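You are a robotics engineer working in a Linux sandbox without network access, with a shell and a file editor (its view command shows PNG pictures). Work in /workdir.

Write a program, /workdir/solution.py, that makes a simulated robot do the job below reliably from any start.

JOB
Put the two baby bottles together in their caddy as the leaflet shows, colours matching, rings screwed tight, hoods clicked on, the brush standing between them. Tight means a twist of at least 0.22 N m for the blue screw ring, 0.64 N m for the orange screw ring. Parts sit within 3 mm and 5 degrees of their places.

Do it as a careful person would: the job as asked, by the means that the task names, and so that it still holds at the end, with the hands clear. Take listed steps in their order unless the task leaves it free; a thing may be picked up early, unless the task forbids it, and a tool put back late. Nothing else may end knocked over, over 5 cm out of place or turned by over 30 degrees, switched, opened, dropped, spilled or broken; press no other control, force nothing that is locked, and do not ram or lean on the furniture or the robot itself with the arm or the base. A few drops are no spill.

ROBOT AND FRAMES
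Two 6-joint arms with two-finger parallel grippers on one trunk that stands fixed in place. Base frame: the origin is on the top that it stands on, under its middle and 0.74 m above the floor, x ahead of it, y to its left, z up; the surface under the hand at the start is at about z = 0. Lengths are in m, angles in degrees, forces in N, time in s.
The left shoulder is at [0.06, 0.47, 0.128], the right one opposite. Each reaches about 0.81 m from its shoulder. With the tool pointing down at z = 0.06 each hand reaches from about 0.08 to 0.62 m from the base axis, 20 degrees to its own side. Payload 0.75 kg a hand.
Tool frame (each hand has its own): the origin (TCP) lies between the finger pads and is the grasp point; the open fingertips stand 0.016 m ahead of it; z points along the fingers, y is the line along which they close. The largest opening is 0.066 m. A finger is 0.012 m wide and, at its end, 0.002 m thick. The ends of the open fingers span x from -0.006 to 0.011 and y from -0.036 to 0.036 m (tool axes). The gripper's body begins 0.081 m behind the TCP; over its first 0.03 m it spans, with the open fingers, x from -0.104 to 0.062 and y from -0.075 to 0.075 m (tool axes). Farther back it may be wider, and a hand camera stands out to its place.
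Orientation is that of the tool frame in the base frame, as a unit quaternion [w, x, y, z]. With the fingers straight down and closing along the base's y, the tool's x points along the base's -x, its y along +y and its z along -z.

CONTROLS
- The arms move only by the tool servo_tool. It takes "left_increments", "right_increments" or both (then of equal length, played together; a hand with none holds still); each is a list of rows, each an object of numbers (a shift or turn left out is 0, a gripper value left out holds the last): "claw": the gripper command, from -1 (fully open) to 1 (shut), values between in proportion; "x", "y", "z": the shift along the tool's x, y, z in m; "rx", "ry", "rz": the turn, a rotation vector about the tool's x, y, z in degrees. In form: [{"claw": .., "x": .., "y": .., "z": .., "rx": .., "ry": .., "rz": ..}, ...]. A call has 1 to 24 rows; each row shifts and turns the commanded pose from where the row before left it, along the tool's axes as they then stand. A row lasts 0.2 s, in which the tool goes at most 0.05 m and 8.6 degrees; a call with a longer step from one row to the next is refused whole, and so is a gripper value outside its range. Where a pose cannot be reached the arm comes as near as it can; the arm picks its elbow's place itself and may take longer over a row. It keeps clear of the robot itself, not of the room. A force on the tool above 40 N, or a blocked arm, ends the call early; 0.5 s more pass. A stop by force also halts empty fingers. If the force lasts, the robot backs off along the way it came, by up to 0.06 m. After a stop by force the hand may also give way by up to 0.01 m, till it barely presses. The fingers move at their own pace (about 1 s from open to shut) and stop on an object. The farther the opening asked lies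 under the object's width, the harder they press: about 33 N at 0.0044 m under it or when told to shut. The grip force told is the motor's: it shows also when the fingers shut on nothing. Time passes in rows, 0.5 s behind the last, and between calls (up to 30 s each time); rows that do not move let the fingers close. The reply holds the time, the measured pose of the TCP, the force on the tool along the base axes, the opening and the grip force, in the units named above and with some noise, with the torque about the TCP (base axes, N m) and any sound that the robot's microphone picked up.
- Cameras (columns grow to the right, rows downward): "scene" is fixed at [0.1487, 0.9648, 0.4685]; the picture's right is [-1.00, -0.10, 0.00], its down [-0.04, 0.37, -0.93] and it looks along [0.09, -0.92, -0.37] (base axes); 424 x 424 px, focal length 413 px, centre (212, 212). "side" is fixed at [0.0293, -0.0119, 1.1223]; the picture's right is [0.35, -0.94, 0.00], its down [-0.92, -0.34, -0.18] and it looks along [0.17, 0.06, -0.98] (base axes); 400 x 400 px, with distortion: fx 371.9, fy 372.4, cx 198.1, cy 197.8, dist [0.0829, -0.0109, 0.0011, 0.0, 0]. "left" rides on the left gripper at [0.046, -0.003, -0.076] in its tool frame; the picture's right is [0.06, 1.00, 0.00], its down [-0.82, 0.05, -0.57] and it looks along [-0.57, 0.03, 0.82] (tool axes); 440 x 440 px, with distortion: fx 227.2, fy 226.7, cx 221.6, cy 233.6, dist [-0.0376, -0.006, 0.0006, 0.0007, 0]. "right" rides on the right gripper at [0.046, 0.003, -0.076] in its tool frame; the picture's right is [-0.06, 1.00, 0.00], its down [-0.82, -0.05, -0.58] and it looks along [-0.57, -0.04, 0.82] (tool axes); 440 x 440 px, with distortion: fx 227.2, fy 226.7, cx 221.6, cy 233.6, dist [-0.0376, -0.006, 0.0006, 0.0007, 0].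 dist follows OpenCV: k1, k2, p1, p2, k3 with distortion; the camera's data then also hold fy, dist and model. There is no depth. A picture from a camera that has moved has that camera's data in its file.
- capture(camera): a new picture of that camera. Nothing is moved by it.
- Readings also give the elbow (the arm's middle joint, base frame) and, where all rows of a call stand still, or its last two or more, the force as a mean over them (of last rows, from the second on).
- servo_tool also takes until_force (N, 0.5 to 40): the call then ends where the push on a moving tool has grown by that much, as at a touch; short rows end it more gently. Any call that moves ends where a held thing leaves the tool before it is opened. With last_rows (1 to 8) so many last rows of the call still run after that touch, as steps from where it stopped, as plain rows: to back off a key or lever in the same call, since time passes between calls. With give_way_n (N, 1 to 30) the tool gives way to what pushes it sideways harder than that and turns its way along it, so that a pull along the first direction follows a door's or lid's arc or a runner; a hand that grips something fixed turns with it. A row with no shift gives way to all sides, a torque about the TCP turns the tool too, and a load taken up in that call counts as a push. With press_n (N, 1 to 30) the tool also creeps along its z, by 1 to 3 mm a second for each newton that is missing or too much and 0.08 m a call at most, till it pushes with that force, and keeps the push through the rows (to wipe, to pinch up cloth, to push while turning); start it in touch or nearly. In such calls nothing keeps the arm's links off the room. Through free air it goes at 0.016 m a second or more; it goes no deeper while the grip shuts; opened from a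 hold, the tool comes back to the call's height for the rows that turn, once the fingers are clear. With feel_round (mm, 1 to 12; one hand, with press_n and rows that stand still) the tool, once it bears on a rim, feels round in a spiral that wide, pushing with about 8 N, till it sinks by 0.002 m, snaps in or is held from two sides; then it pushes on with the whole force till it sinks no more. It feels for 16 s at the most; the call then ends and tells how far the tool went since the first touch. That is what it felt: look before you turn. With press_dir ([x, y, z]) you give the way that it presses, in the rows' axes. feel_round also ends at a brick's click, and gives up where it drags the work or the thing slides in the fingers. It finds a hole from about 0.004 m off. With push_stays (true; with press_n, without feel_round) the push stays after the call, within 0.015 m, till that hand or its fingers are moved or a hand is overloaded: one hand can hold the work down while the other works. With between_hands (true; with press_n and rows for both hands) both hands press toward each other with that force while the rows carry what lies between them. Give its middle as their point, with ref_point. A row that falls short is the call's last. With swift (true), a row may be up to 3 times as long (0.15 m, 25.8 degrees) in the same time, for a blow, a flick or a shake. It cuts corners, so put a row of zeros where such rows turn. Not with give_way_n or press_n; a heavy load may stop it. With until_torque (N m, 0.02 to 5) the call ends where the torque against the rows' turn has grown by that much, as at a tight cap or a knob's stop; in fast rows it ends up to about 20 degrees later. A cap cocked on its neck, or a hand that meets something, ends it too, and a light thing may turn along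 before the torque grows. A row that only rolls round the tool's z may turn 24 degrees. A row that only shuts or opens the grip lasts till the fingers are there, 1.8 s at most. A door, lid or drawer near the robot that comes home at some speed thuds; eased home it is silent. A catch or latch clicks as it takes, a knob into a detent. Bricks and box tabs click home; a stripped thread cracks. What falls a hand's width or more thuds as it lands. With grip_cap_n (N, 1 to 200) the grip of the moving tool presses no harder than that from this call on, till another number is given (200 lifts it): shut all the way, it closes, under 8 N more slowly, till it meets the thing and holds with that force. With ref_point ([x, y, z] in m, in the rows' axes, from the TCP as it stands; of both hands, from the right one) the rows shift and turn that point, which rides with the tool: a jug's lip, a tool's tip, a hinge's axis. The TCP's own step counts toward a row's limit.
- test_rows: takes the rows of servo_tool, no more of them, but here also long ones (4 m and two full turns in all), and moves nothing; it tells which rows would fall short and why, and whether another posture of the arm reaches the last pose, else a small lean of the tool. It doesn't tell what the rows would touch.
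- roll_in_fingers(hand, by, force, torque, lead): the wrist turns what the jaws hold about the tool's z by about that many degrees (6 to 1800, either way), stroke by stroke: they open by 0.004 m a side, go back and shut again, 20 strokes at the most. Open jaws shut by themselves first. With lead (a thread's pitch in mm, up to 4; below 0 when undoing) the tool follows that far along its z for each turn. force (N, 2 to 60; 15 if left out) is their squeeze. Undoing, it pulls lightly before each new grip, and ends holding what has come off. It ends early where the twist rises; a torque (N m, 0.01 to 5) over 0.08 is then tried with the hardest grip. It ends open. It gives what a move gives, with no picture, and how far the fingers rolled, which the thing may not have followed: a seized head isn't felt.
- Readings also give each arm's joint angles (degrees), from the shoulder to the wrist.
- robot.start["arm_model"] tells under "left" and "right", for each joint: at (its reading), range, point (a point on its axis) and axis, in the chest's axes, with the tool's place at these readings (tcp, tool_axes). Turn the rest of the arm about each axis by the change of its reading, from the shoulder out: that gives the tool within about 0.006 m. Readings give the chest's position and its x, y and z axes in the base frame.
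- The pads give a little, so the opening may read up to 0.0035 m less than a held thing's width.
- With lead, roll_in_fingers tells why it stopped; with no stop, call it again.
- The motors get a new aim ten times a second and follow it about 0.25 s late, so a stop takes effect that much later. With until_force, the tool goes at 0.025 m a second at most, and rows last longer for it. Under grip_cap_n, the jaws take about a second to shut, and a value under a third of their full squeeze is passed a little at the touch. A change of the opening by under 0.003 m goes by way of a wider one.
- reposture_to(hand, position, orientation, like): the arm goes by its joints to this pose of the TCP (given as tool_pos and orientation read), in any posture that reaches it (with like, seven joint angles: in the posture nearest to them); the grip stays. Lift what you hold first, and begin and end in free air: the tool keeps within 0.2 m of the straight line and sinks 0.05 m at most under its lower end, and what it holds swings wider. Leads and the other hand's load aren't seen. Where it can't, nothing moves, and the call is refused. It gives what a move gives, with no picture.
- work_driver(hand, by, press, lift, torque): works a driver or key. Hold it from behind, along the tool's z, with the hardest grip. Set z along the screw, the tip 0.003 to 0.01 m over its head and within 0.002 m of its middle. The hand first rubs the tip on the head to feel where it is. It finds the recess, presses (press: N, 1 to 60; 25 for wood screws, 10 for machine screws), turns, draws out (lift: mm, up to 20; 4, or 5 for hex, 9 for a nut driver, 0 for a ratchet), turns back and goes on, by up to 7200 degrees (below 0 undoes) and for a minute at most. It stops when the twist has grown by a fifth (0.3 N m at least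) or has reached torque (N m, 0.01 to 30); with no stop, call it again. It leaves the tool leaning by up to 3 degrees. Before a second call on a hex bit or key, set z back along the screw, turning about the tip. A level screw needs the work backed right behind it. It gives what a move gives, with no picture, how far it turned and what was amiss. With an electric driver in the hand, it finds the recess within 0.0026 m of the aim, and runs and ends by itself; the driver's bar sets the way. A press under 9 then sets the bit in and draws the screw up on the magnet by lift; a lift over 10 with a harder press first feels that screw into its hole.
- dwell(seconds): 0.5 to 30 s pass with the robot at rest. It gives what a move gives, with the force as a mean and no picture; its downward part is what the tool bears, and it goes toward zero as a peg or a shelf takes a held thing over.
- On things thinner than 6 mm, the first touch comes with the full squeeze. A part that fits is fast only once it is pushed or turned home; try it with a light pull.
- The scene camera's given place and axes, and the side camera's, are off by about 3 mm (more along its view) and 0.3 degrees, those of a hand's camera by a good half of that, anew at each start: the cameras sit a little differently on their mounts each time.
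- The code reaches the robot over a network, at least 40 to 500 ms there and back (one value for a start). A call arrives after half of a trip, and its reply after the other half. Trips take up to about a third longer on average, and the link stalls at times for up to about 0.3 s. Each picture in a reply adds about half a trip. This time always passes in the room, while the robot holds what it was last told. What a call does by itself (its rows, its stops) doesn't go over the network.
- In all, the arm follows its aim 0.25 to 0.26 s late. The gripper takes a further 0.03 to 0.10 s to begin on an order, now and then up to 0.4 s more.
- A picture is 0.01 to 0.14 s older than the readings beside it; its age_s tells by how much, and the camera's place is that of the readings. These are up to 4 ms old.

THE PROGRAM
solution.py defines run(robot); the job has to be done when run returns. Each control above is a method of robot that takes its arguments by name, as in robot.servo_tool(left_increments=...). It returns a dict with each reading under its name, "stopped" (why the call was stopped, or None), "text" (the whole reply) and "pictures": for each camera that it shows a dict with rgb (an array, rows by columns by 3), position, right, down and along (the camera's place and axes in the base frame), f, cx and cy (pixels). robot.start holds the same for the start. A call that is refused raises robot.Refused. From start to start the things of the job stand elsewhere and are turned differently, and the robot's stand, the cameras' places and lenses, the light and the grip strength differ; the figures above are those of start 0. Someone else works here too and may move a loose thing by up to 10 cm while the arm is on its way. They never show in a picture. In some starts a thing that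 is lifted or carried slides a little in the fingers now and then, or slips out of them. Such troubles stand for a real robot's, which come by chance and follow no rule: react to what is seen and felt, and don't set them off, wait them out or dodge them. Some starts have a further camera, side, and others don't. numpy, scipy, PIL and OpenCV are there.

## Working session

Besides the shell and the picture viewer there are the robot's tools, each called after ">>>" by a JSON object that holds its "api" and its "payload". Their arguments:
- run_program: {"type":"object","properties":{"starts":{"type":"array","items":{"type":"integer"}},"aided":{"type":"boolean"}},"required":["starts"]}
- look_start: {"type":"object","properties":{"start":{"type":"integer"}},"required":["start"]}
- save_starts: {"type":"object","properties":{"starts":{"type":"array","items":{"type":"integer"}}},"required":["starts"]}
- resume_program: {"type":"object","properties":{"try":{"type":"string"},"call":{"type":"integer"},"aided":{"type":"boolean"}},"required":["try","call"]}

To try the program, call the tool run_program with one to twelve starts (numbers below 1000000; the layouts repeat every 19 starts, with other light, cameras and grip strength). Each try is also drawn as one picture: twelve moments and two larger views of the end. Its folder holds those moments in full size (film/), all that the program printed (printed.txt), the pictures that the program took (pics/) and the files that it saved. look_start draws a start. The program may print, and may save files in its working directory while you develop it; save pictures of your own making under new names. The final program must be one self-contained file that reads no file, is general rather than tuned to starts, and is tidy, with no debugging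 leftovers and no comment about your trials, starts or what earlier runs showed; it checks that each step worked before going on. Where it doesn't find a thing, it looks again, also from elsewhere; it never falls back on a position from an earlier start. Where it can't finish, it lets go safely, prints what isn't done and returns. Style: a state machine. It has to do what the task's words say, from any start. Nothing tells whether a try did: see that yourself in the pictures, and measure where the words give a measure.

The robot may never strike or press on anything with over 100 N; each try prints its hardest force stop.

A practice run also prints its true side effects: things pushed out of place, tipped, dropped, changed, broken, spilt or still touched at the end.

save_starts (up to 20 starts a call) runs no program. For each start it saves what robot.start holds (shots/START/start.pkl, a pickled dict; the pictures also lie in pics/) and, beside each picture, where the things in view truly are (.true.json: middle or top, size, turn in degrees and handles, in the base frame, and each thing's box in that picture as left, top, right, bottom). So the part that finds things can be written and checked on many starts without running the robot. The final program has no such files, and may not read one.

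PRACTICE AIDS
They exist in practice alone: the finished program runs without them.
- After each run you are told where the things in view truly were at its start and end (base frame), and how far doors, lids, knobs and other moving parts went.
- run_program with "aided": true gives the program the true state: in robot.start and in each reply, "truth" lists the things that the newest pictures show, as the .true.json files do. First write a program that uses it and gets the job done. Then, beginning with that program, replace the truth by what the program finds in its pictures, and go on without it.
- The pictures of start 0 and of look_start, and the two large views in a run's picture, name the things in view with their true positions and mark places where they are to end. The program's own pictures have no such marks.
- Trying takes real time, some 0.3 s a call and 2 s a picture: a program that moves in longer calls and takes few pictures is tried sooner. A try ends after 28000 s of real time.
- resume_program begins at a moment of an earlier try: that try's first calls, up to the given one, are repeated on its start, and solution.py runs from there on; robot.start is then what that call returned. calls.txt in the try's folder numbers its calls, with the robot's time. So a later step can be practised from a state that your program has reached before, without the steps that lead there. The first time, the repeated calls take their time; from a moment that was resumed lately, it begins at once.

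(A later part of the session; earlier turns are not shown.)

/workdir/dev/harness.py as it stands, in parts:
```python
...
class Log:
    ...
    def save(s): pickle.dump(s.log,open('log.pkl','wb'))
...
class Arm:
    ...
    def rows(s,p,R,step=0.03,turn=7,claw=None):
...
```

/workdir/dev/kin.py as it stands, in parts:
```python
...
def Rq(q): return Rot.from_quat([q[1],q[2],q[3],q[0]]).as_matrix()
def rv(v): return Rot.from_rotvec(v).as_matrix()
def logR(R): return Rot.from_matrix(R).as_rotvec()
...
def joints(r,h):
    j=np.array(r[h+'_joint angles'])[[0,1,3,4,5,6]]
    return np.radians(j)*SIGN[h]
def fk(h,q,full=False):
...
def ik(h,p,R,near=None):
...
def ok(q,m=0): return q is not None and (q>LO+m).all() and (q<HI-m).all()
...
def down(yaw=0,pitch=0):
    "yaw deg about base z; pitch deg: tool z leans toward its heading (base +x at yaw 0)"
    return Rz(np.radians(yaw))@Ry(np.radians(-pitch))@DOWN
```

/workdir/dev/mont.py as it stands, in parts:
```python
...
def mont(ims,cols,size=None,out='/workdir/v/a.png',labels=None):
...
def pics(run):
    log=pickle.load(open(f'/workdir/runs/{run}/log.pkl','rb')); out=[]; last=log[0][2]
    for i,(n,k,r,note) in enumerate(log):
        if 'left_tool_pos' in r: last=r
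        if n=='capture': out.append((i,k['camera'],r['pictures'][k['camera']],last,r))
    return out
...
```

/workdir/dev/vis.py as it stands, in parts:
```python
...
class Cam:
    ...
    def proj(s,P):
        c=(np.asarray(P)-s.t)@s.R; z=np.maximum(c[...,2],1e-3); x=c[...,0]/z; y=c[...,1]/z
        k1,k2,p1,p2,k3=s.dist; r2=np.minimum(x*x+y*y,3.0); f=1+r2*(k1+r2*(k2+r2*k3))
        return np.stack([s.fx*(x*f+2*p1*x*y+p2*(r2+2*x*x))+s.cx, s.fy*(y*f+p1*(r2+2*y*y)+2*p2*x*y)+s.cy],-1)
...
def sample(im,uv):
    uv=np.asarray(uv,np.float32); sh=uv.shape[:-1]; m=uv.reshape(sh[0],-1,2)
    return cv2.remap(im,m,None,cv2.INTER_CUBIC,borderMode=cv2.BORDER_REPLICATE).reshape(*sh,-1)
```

View /workdir/v/a.png

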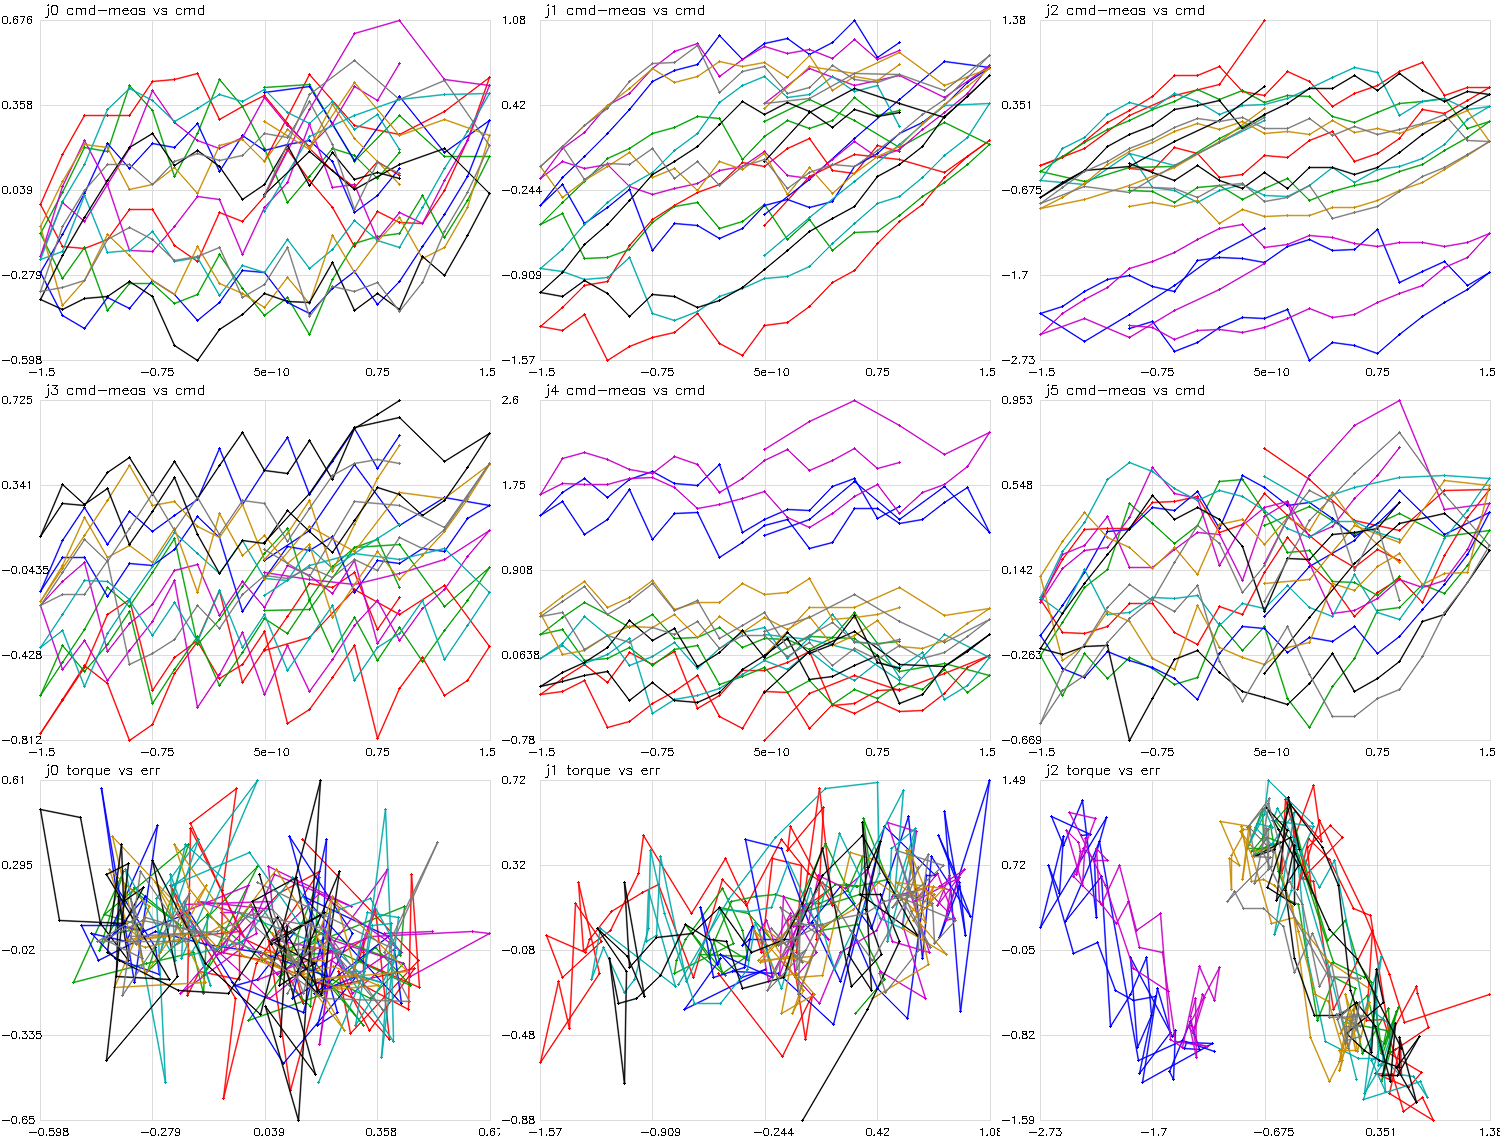

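```bash
cd /workdir/dev; cat > t6.py <<'E'
from vis import *; from mont import *
import glob
np.set_printoptions(suppress=True,linewidth=200,precision=4)
for h in['left','right']:
    Rs=[];ts=[]
    for f in glob.glob('/workdir/shots/*/start.pkl'):
        d=pickle.load(open(f,'rb')); c=Cam(d['pictures'][h]); R=Rq(d[h+'_orientation']); p=np.array(d[h+'_tool_pos'])
        Rs.append(R.T@c.R); ts.append(R.T@(c.t-p))
    m=Rot.from_matrix(Rs).mean(); print(h,m.as_matrix().T,np.degrees(m.as_rotvec()),np.degrees((m.inv()*Rot.from_matrix(Rs)).as_rotvec()).std(0),np.mean(ts,0)*1000,np.std(ts,0)*1000)
    print(np.array([[(p:=pickle.load(open(f,'rb'))['pictures'][h])['f'],p['cx'],p['cy'],p['dist'][0],p['dist'][1],p['rgb'].shape[0]] for f in glob.glob('/workdir/shots/*/start.pkl')[:8]]))
E
python3 t6.py
cat >> harness.py <<'E'

BAND=np.radians([0.2,0.5,0.42,0.08,0.08,0.2])
class CArm:
    "calibrated arm with dead band compensation"
    def __init__(s,rb,h,dq):
        s.rb=rb; s.h=h; s.dq=np.radians(dq); s.push=np.zeros(6); s.q=joints(rb.last,h); s.read(); s.cp,s.cR=fk(h,s.q)
    def read(s):
        r=s.rb.last; q=ik(s.h,np.array(r[s.h+'_tool_pos']),Rq(r[s.h+'_orientation']),joints(r,s.h))
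        s.q=q if q is not None else joints(r,s.h); return s.q
    def pose(s): return fk(s.h,s.read()+s.dq)
    def resync(s): s.push[:]=0; s.cp,s.cR=fk(s.h,s.read())
    def plan(s,way,step=0.03,turn=7,comp=True):
        q=s.read().copy(); p0,R0=s.pose(); push=s.push.copy()
        qc=ik(s.h,s.cp,s.cR,q); bias=qc-q-BAND*push; rows=[]; cp,cR=s.cp,s.cR
        for p,R in way:
            p=np.array(p,float); w=logR(R0.T@R); n=max(1,int(np.ceil(max(np.linalg.norm(p-p0)/step,np.degrees(np.linalg.norm(w))/turn))))
            for i in range(1,n+1):
                qn=ik(s.h,p0+(p-p0)*i/n,R0@rv(w*i/n),q+s.dq)
                assert ok(qn),('unreachable',p,qn)
                qn=qn-s.dq; d=qn-q
                if comp: push=np.clip(push+np.sign(d)*2*np.clip((np.abs(d)-np.radians(.03))/np.radians(.06),0,1),-1,1)
                q=qn; p1,R1=fk(s.h,q+bias+BAND*push)
                t=cR.T@(p1-cp); a=np.degrees(logR(cR.T@R1)); rows.append({k:float(v) for k,v in zip(('x','y','z','rx','ry','rz'),np.r_[t,a])}); cp,cR=p1,R1
            p0,R0=p,R
        return rows,cp,cR,push
    def go(s,p,R,step=0.03,turn=7,claw=None,hold=0,via=(),comp=True,**k):
        rows,s.cp,s.cR,s.push=s.plan(list(via)+[(p,R)],step,turn,comp)
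        rows+=[{} for _ in range(hold)]
        if claw is not None: rows[0]['claw']=claw
        for i in range(0,len(rows),24):
            r=s.rb.servo_tool(**{s.h+'_increments':rows[i:i+24]},**k)
            if r['stopped']: print('STOP',r['stopped']); s.resync(); break
        return r
    def err(s,p,R):
        p1,R1=s.pose(); return (p1-p)*1000,np.degrees(logR(R1@R.T))
    def settle(s,p,R,tol=0.6,n=6,**k):
        s.go(p,R,**k); out=[]
        for i in range(n):
            e,a=s.err(p,R); out.append(round(float(np.linalg.norm(e)),1))
            if np.linalg.norm(e)<tol and np.linalg.norm(a)<.6: break
            s.go(p,R)
        print('settle',s.h,out,np.round(s.err(p,R),1).tolist())
    def claw(s,c,n=1,**k):
        return s.rb.servo_tool(**{s.h+'_increments':[{'claw':c}]+[{}]*(n-1)},**k)
    def raw(s,rows,**k):
        r=s.rb.servo_tool(**{s.h+'_increments':rows},**k)
        for w in rows:
            s.cp=s.cp+s.cR@[w.get(a,0) for a in 'xyz']; s.cR=s.cR@rv(np.radians([w.get(a,0) for a in('rx','ry','rz')]))
        if r['stopped'] or k.get('press_n'): s.resync()
        return r
    def show(s,tag=''):
        p,R=s.pose(); r=s.rb.last; h=s.h
        print(tag,h,'p',np.round(p*1000,1),'z',np.round(R[:,2],3),'yaw %.0f'%np.degrees(np.arctan2(-R[0,1],R[1,1])),'F',r[h+'_ft_force'],'T',r[h+'_ft_torque'],'gap',r[h+'_finger_gap'],r[h+'_gripper_force'],'stop',r['stopped'],extra(r))
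def extra(r):
    skip=('tool_pos','orientation','ft_force','ft_torque','finger_gap','gripper_force','joint angles','elbow','chest','time:','joints allow','mean force')
    return [l for l in r['text'].split('\n') if not any(k in l for k in skip)]
DQ0={'left':[0.31,0.33,-0.22,-0.22,0.7,-2.3],'right':[-0.73,-0.18,-0.16,2.13,0.57,-2.76]}
def things(rb,names=None):
    for n,k,r,_ in rb.log[::-1]:
        if 'truth' in r:
            for t in r['truth']:
                if names is None or any(x in t['name'] for x in names): print('   T',t['name'],t['centre'],'yaw',t['yaw'],'tilt',t['tilt'],t['foot_top_z'])
            return
def wrap(main):
    import sys,traceback
    def run(robot):
        rb=Log(robot); old=sys.stdout; sys.stdout=open('out.txt','w'); np.set_printoptions(suppress=True,linewidth=200)
        try: main(rb)
        except Exception: traceback.print_exc(file=sys.stdout); traceback.print_exc(file=old)
        finally: rb.save(); sys.stdout.flush(); sys.stdout=old
    return run
E
cd ..; cat > solution.py <<'E'
import sys; sys.path.insert(0,'/workdir/dev')
from harness import *
def main(rb):
    L,R=[CArm(rb,h,DQ0[h]) for h in ['left','right']]
    R.go([0.26,-0.1,0.26],down(),hold=2)
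    def look(a,c,yaw,pitch,d,z):
        Rr=down(yaw,pitch); p=np.array([c[0]-d*np.cos(np.radians(yaw)),c[1]-d*np.sin(np.radians(yaw)),z])
        a.go([p[0],p[1],0.2],Rr,via=[(np.r_[a.pose()[0][:2],0.2],a.pose()[1])]); a.settle(p,Rr); rb.capture(camera=a.h)
    # right arm: orange ring, hood, bottle, tube, teat
    look(R,(0.179,-0.265),10,35,0.035,0.04)
    look(R,(0.465,-0.278),10,50,0.04,0.04)
    look(R,(0.428,-0.167),30,50,0.07,0.075)
    look(R,(0.428,-0.167),30,15,0.03,0.145)
    look(R,(0.092,-0.043),85,50,0.03,0.04)
    look(R,(0.092,-0.043),85,5,0.0,0.07)
    look(R,(0.179,-0.265),10,0,0.0,0.06)
    look(R,(0.465,-0.278),10,0,0.0,0.08)
    look(R,(0.476,-0.089),10,50,0.04,0.075)
    look(R,(0.423,0.041),45,50,0.05,0.14)
    R.go([0.25,-0.1,0.2],down(0))
    # the right gripper from the left camera
    L.go([0.25,0.14,0.26],down(-90,55)); rb.capture(camera='left')
    R.go([0.25,-0.1,0.2],down(90)); rb.capture(camera='left')
    R.claw(1); rb.capture(camera='left'); rb.capture(camera='right')
    R.claw(0); rb.capture(camera='right');R.show()
    R.claw(-0.5); rb.capture(camera='right');R.show()
run=wrap(main)
E
```

```text
left [[ 0.0599  0.9982 -0.0002]
 [-0.8165  0.0489 -0.5753]
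 [-0.5742  0.0346  0.818 ]] [-28.102  -26.4519  83.6227] [0.0608 0.0658 0.0539] [ 46.4401  -2.8465 -76.0875] [0.5827 0.5145 0.1665]
[[227.2    221.6    233.6     -0.0376  -0.006  440.    ]
 [227.2    221.6    233.6     -0.0376  -0.006  440.    ]
 [227.2    221.6    233.6     -0.0376  -0.006  440.    ]
 [227.2    221.6    233.6     -0.0376  -0.006  440.    ]
 [227.2    221.6    233.6     -0.0376  -0.006  440.    ]
 [227.2    221.6    233.6     -0.0376  -0.006  440.    ]
 [227.2    221.6    233.6     -0.0376  -0.006  440.    ]
 [227.2    221.6    233.6     -0.0376  -0.006  440.    ]]
right [[-0.0598  0.9982 -0.0004]
 [-0.8165 -0.0492 -0.5752]
 [-0.5742 -0.0341  0.818 ]] [-26.8996 -28.5239  90.215 ] [0.0659 0.0647 0.0692] [ 46.4008   2.7371 -75.8688] [0.5964 0.5746 0.1583]
[[227.2    221.6    233.6     -0.0376  -0.006  440.    ]
 [227.2    221.6    233.6     -0.0376  -0.006  440.    ]
 [227.2    221.6    233.6     -0.0376  -0.006  440.    ]
 [227.2    221.6    233.6     -0.0376  -0.006  440.    ]
 [227.2    221.6    233.6     -0.0376  -0.006  440.    ]
 [227.2    221.6    233.6     -0.0376  -0.006  440.    ]
 [227.2    221.6    233.6     -0.0376  -0.006  440.    ]
 [227.2    221.6    233.6     -0.0376  -0.006  440.    ]]
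```

>>> {"api": "run_program", "payload": {"starts": [0], "aided": true}}

```text
start 0: the program ran to its end; ended at 40 s after 32 calls; force stops 0; side effects: none; picture: runs/006_start0/film.png
truly, at the start (base frame, m): bottle caddy middle [0.302, 0.014, 0.015], turned -94.0 degrees; blue feeding bottle middle [0.402, 0.244, 0.059], turned -108.0 degrees; green vent tube middle [0.456, 0.125, 0.038], turned 84.0 degrees; bottle teat middle [0.234, 0.235, 0.022], turned -96.0 degrees; orange feeding bottle middle [0.428, -0.167, 0.059], turned 155.0 degrees; green vent tube middle [0.476, -0.089, 0.038], turned -93.0 degrees; bottle teat middle [0.092, -0.043, 0.022], turned -161.0 degrees; teat brush middle [0.423, 0.041, 0.082], turned -76.0 degrees; blue screw ring middle [0.127, 0.245, 0.014], turned 82.0 degrees; blue bottle hood middle [0.341, 0.386, 0.025], turned -40.0 degrees; orange screw ring middle [0.179, -0.265, 0.014], turned -74.0 degrees; orange bottle hood middle [0.465, -0.278, 0.025], turned 5.0 degrees; drip stand middle [0.423, 0.041, 0.035], turned -76.0 degrees; leaflet middle [0.632, 0.112, 0.133], turned -92.0 degrees
truly, at the end (base frame, m): bottle caddy middle [0.302, 0.014, 0.015], turned -94.0 degrees; blue feeding bottle middle [0.402, 0.244, 0.059], turned -108.0 degrees; green vent tube middle [0.456, 0.125, 0.038], turned 84.0 degrees; bottle teat middle [0.234, 0.235, 0.022], turned -96.0 degrees; orange feeding bottle middle [0.428, -0.167, 0.059], turned 155.0 degrees; green vent tube middle [0.476, -0.089, 0.038], turned -93.0 degrees; bottle teat middle [0.092, -0.043, 0.022], turned -161.0 degrees; teat brush middle [0.423, 0.041, 0.082], turned -76.0 degrees; blue screw ring middle [0.127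, 0.245, 0.014], turned 82.0 degrees; blue bottle hood middle [0.341, 0.386, 0.025], turned -40.0 degrees; orange screw ring middle [0.179, -0.265, 0.014], turned -74.0 degrees; orange bottle hood middle [0.465, -0.278, 0.025], turned 5.0 degrees; drip stand middle [0.423, 0.041, 0.035], turned -76.0 degrees; leaflet middle [0.632, 0.112, 0.133], turned -92.0 degrees
Traceback (most recent call last):
  File "/workdir/dev/harness.py", line 112, in run
    try: main(rb)
         ~~~~^^^^
  File "solution.py", line 14, in main
    look(R,(0.092,-0.043),85,50,0.03,0.04)
    ~~~~^^^^^^^^^^^^^^^^^^^^^^^^^^^^^^^^^^
  File "solution.py", line 8, in look
    a.go([p[0],p[1],0.2],Rr,via=[(np.r_[a.pose()[0][:2],0.2],a.pose()[1])]); a.settle(p,Rr); rb.capture(camera=a.h)
                                                                             ~~~~~~~~^^^^^^
  File "/workdir/dev/harness.py", line 85, in settle
    s.go(p,R)
    ~~~~^^^^^
  File "/workdir/dev/harness.py", line 75, in go
    r=s.rb.servo_tool(**{s.h+'_increments':rows[i:i+24]},**k)
  File "/workdir/dev/harness.py", line 10, in g
    r=f(**k); s.log.append((n,k,r,s.note))
Refused: row 1 steps farther than a row can; nothing moved
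```

```bash
cd /workdir; cat runs/006_start0/out.txt; python3 dev/mont.py 006_start0 "range(9)" 3 620
```

```text
settle right [5.9, 1.7, 1.8, 1.3, 1.0, 1.4] [[-0.2, -1.5, -0.3], [-0.4, 0.1, -0.1]]
settle right [3.7, 1.3, 0.2] [[-0.2, -0.1, -0.0], [0.0, 0.1, 0.2]]
settle right [3.2, 1.8, 1.4, 0.9, 1.1, 1.1] [[-1.1, 0.7, -0.1], [-0.2, 0.0, 0.4]]
settle right [2.3, 3.5, 0.3] [[0.0, 0.2, -0.2], [0.1, 0.1, 0.1]]
Traceback (most recent call last):
  File "/workdir/dev/harness.py", line 112, in run
    try: main(rb)
         ~~~~^^^^
  File "solution.py", line 14, in main
    look(R,(0.092,-0.043),85,50,0.03,0.04)
    ~~~~^^^^^^^^^^^^^^^^^^^^^^^^^^^^^^^^^^
  File "solution.py", line 8, in look
    a.go([p[0],p[1],0.2],Rr,via=[(np.r_[a.pose()[0][:2],0.2],a.pose()[1])]); a.settle(p,Rr); rb.capture(camera=a.h)
                                                                             ~~~~~~~~^^^^^^
  File "/workdir/dev/harness.py", line 85, in settle
    s.go(p,R)
    ~~~~^^^^^
  File "/workdir/dev/harness.py", line 75, in go
    r=s.rb.servo_tool(**{s.h+'_increments':rows[i:i+24]},**k)
  File "/workdir/dev/harness.py", line 10, in g
    r=f(**k); s.log.append((n,k,r,s.note))
Refused: row 1 steps farther than a row can; nothing movedTraceback (most recent call last):
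  File "/workdir/dev/mont.py", line 21, in <module>
    mont([P[i][2]['rgb'][::-1,::-1] if P[i][1] in('left','right') else P[i][2]['rgb'] for i in idx],cols,size,labels=[f'{i} c{P[i][0]} {P[i][1]}' for i in idx])
                                       ~^^^
IndexError: list index out of range
```

View /workdir/v/a.png

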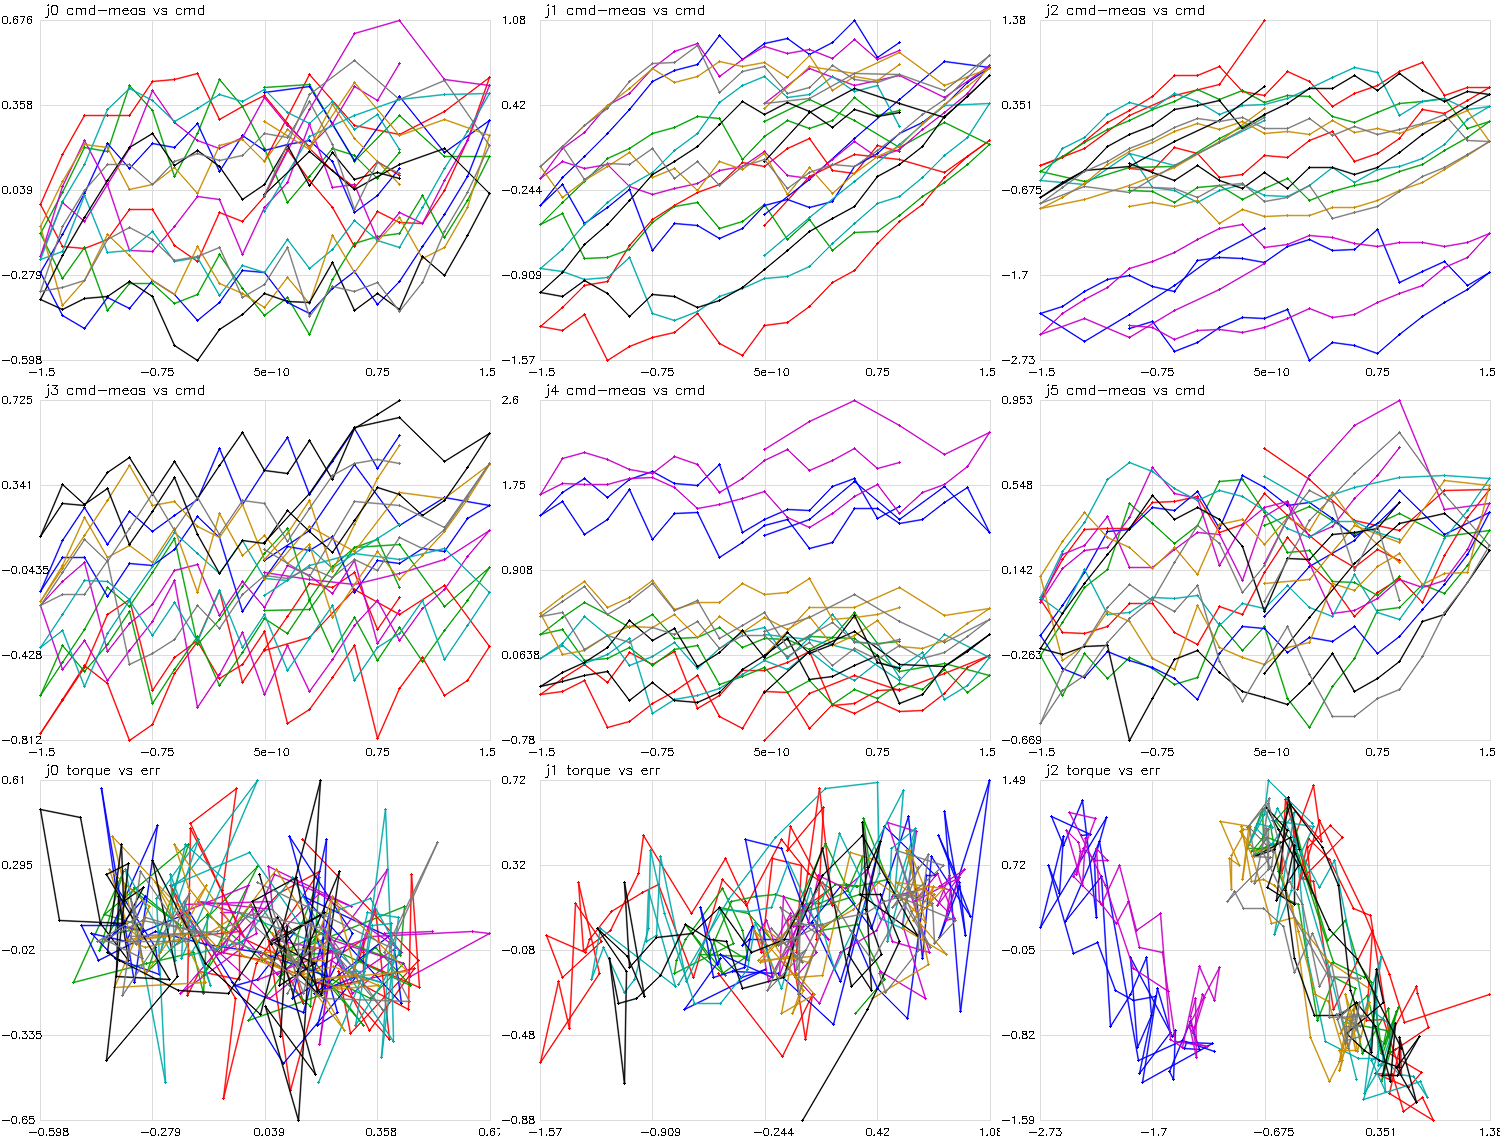

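```bash
cd /workdir; grep capture runs/006_start0/calls.txt; python3 - <<'E'
s=open('solution.py').read()
a=s.index("    R.go([0.26,-0.1,0.26]"); b=s.index("    def look"); s=s[:a]+s[b:]
a=s.index("    look(R,(0.179,-0.265),10,35"); b=s.index("    look(R,(0.092,-0.043),85,50"); s=s[:a]+s[b:]
s=s.replace("85,50,0.03,0.04","85,35,0.03,0.035")
open('solution.py','w').write(s)
E
```

```text
10 11.6 s capture
15 19.3 s capture
24 28.9 s capture
29 34.8 s capture
```

>>> {"api": "resume_program", "payload": {"try": "006_start0", "call": 29, "aided": true}}

```text
start 0: the program ran to its end; ended at 108 s after 61 calls; force stops 3, the hardest at 52 N; side effects: none; picture: runs/007_start0/film.png
truly, at the start (base frame, m): bottle caddy middle [0.302, 0.014, 0.015], turned -94.0 degrees; blue feeding bottle middle [0.402, 0.244, 0.059], turned -108.0 degrees; green vent tube middle [0.456, 0.125, 0.038], turned 84.0 degrees; bottle teat middle [0.234, 0.235, 0.022], turned -96.0 degrees; orange feeding bottle middle [0.428, -0.167, 0.059], turned 155.0 degrees; green vent tube middle [0.476, -0.089, 0.038], turned -93.0 degrees; bottle teat middle [0.092, -0.043, 0.022], turned -161.0 degrees; teat brush middle [0.423, 0.041, 0.082], turned -76.0 degrees; blue screw ring middle [0.127, 0.245, 0.014], turned 82.0 degrees; blue bottle hood middle [0.341, 0.386, 0.025], turned -40.0 degrees; orange screw ring middle [0.179, -0.265, 0.014], turned -74.0 degrees; orange bottle hood middle [0.465, -0.278, 0.025], turned 5.0 degrees; drip stand middle [0.423, 0.041, 0.035], turned -76.0 degrees; leaflet middle [0.632, 0.112, 0.133], turned -92.0 degrees
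truly, at the end (base frame, m): bottle caddy middle [0.302, 0.014, 0.015], turned -94.0 degrees; blue feeding bottle middle [0.402, 0.244, 0.059], turned -108.0 degrees; green vent tube middle [0.456, 0.125, 0.038], turned 84.0 degrees; bottle teat middle [0.234, 0.235, 0.022], turned -96.0 degrees; orange feeding bottle middle [0.428, -0.171, 0.059], turned 156.0 degrees; green vent tube middle [0.476, -0.089, 0.038], turned -93.0 degrees; bottle teat middle [0.092, -0.043, 0.022], turned -161.0 degrees; teat brush middle [0.423, 0.041, 0.082], turned -76.0 degrees; blue screw ring middle [0.127, 0.245, 0.014], turned 82.0 degrees; blue bottle hood middle [0.341, 0.386, 0.025], turned -40.0 degrees; orange screw ring middle [0.179, -0.265, 0.014], turned -74.0 degrees; orange bottle hood middle [0.465, -0.278, 0.025], turned 5.0 degrees; drip stand middle [0.423, 0.041, 0.035], turned -76.0 degrees; leaflet middle [0.632, 0.112, 0.133], turned -92.0 degrees
```

```bash
cd /workdir; ls runs | tail -1; cat runs/007*/out.txt
```

```text
007_start0
settle right [11.0, 1.7, 1.6, 0.5] [[0.3, -0.4, -0.2], [-0.0, 0.3, -0.2]]
settle right [8.6, 1.6, 1.7, 1.9, 1.3, 0.9] [[0.8, -0.8, 0.8], [-0.1, -0.2, -0.1]]
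settle right [1.9, 1.8, 2.1, 2.0, 1.2, 1.8] [[0.2, 0.7, 0.0], [-0.0, -0.2, 0.2]]
settle right [2.1, 3.5, 1.9, 0.9, 0.6] [[-0.3, -0.4, 0.4], [0.1, -0.3, -0.0]]
STOP stopped in row 2 (right hand): the force on the tool passed its limit at 46 N (the readings are from after the stop); the commanded pose is now the measured one
STOP stopped in row 2 (right hand): the force on the tool passed its limit at 52 N (the readings are from after the stop); the commanded pose is now the measured one
STOP stopped in row 2 (right hand): the force on the tool passed its limit at 46 N (the readings are from after the stop); the commanded pose is now the measured one
settle right [51.9, 51.8, 51.2, 51.3, 50.9, 51.8] [[5.6, 15.9, 47.2], [1.5, -5.6, 3.3]]
settle right [1.9, 3.5, 2.1, 1.1, 0.8, 2.7] [[0.1, -0.0, 0.6], [0.0, -0.2, 0.2]]
 right p [ 248.6 -102.6  198.6] z [-0.008 -0.    -1.   ] yaw 90 F [0.4, 2.1, 0.6] T [0.0, 0.01, -0.01] gap 0.0329 0.0 stop None ['stops so far: 3, the hardest at 52 N']
 right p [ 248.7 -102.4  198.3] z [-0.005  0.003 -1.   ] yaw 90 F [1.1, 3.9, 0.1] T [-0.04, 0.04, 0.02] gap 0.0491 0.1 stop None ['stops so far: 3, the hardest at 52 N']
```

```bash
cd /workdir/dev; python3 - <<'E'
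from mont import *
A=pics('006_start0');B=pics('007_start0')
def cr(p,x0,y0,n): return p[2]['rgb'][::-1,::-1][y0:y0+n,x0:x0+n]
mont([cr(p,80,100,280) for p in A+B[:4]+[B[5]]],3,600)
E
```

```text
(no output)
```

View /workdir/v/a.png

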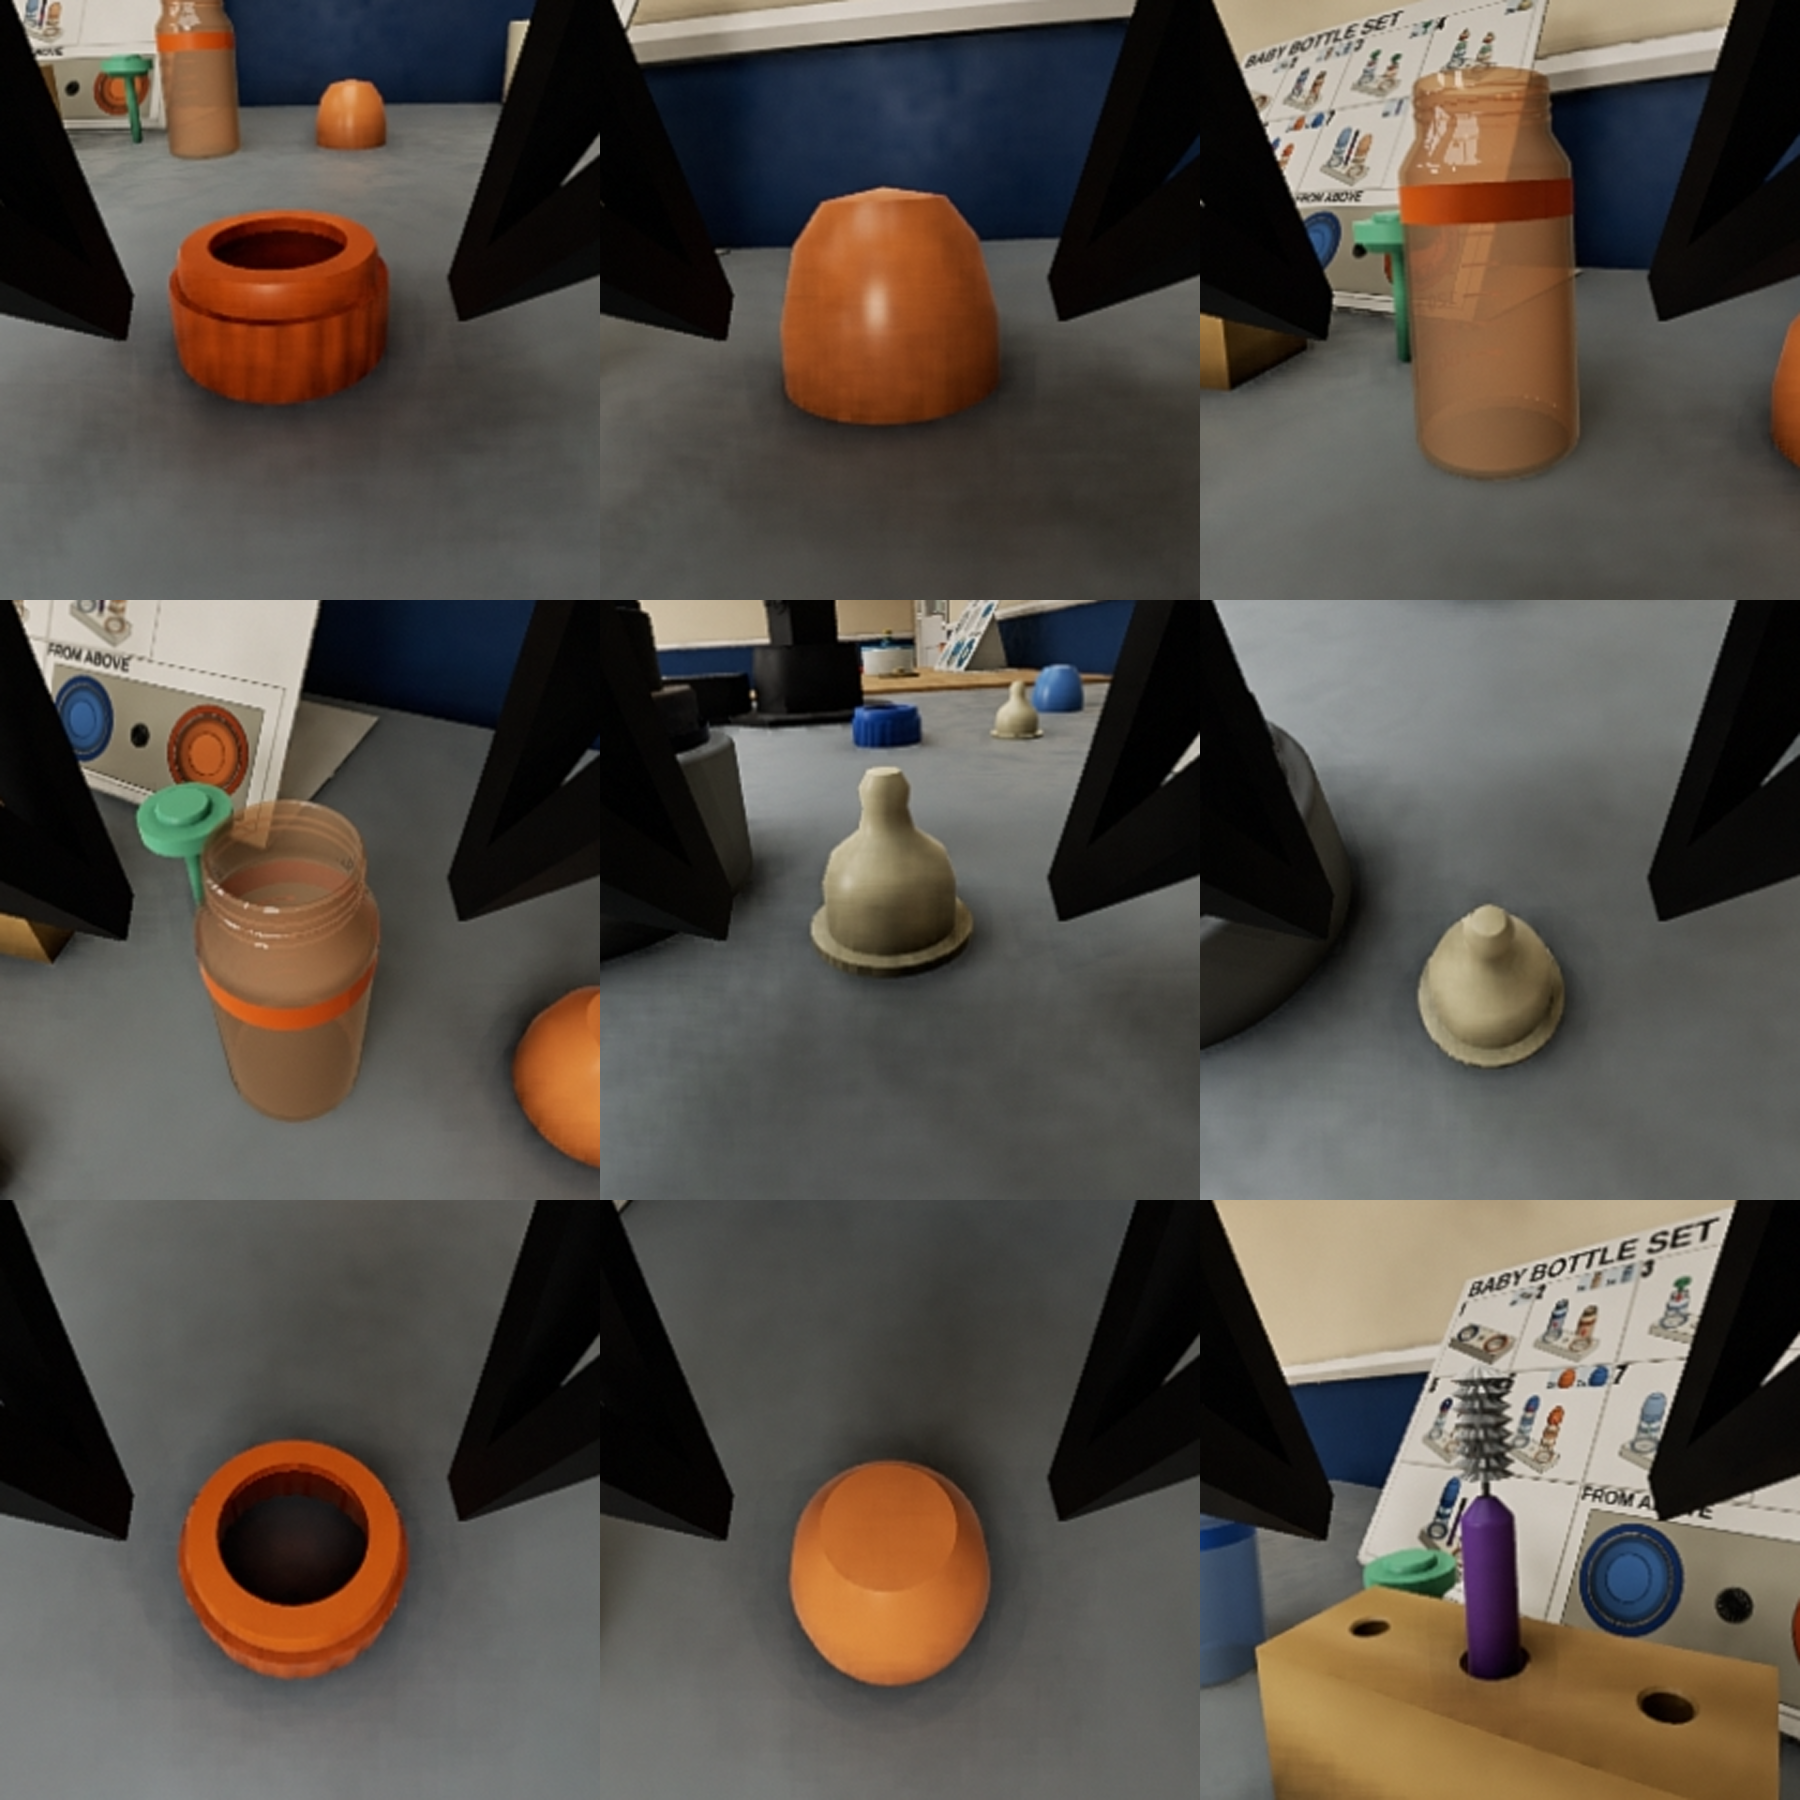

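```bash
cd /workdir/dev; cat >> vis.py <<'E'
MOUNT={'left':(rv(np.radians([-28.102,-26.452,83.623])),np.array([.0459,-.0027,-.076])),'right':(rv(np.radians([-26.9,-28.524,90.215])),np.array([.0459,.0027,-.076]))}
CAL0={'left':([0.31,0.33,-0.22,-0.22,0.7,-2.3],[-.21,0,0],[-.06,-1.03,.16]),'right':([-0.73,-0.18,-0.16,2.13,0.57,-2.76],[-.18,-.14,0],[.33,-.54,1.8])}
def calcam(pic,h,last,cal=None):
    dq,mr,mt=(cal or CAL0)[h]; c=Cam(pic); Rm,tm=MOUNT[h]; R=c.R@Rm.T; q=ik(h,c.t-R@tm,R,joints(last,h))
    p,R=fk(h,q+np.radians(dq)); R2=R@rv(np.radians(mr)); c=Cam(pic,R2@Rm,p+R2@tm+R@np.array(mt)/1000); c.tool=(p,R); return c
E
cat > t7.py <<'E'
from vis import *; from mont import *
A=pics('006_start0');B=pics('007_start0')
def rect(p,c,z0,z1,W=.04,res=1e-4*1.25):
    cam=calcam(p[2],p[1],p[3]); d=np.r_[np.array(c)-cam.t[:2],0]; dist=np.linalg.norm(d); d/=dist; u=np.cross(d,[0,0,1])
    xs=np.arange(-W,W,res); zs=np.arange(z1,z0,-res)
    # point where a ray grazes a circle of radius |x|
    X=xs[None,:,None]; P=np.r_[c,0]+u*X*np.sqrt(1-(X/dist)**2)-d*X**2/dist+zs[:,None,None]*np.array([0,0,1])
    im=sample(p[2]['rgb'],cam.proj(P)).copy(); im=(255*(im/255.)**.7).astype(np.uint8); o=im.copy()
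    for x in np.arange(-W,W,.005): cv2.line(o,(int((x+W)/res),0),(int((x+W)/res),2000),(255,255,255),1); 
    for z in np.arange(np.ceil(z0/.005)*.005,z1,.005): cv2.line(o,(0,int((z1-z)/res)),(2000,int((z1-z)/res)),(255,255,255),1)
    im=cv2.addWeighted(im,.75,o,.25,0)
    for x in np.arange(-.03,.031,.01): cv2.putText(im,'%d'%round(x*1000),(int((x+W)/res)-8,12),0,.4,(0,255,255))
    for z in np.arange(np.ceil(z0/.01)*.01,z1,.01): cv2.putText(im,'%d'%round(z*1000),(0,int((z1-z)/res)+4),0,.4,(0,255,255))
    print('cam height',cam.t[2],dist); return im
a=np.vstack([rect(A[1],(.465,-.278),-.005,.06),rect(B[0],(.092,-.043),-.005,.06)])
b=rect(A[2],(.428,-.167),-.005,.125); c=np.vstack([rect(B[5],(.423,.041),.08,.165),rect(A[0],(.179,-.265),-.005,.04)])
n=min(len(a),len(b),len(c)); cv2.imwrite('/workdir/v/a.png',np.hstack([a[:n],b[:n],c[:n]])[...,::-1])
mont([B[i][2]['rgb'][::-1,::-1] for i in (6,7,8,9,10,11)],3,600,out='/workdir/v/b.png')
E
python3 t7.py
```

```text
cam height 0.05150733649078274 0.12668094227594515
cam height 0.06852008341837372 0.11205491766007711
cam height 0.086626977175456 0.15734309997451157
cam height 0.1519176743555296 0.13702258998413075
cam height 0.07343936591643258 0.11578271810970814
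```

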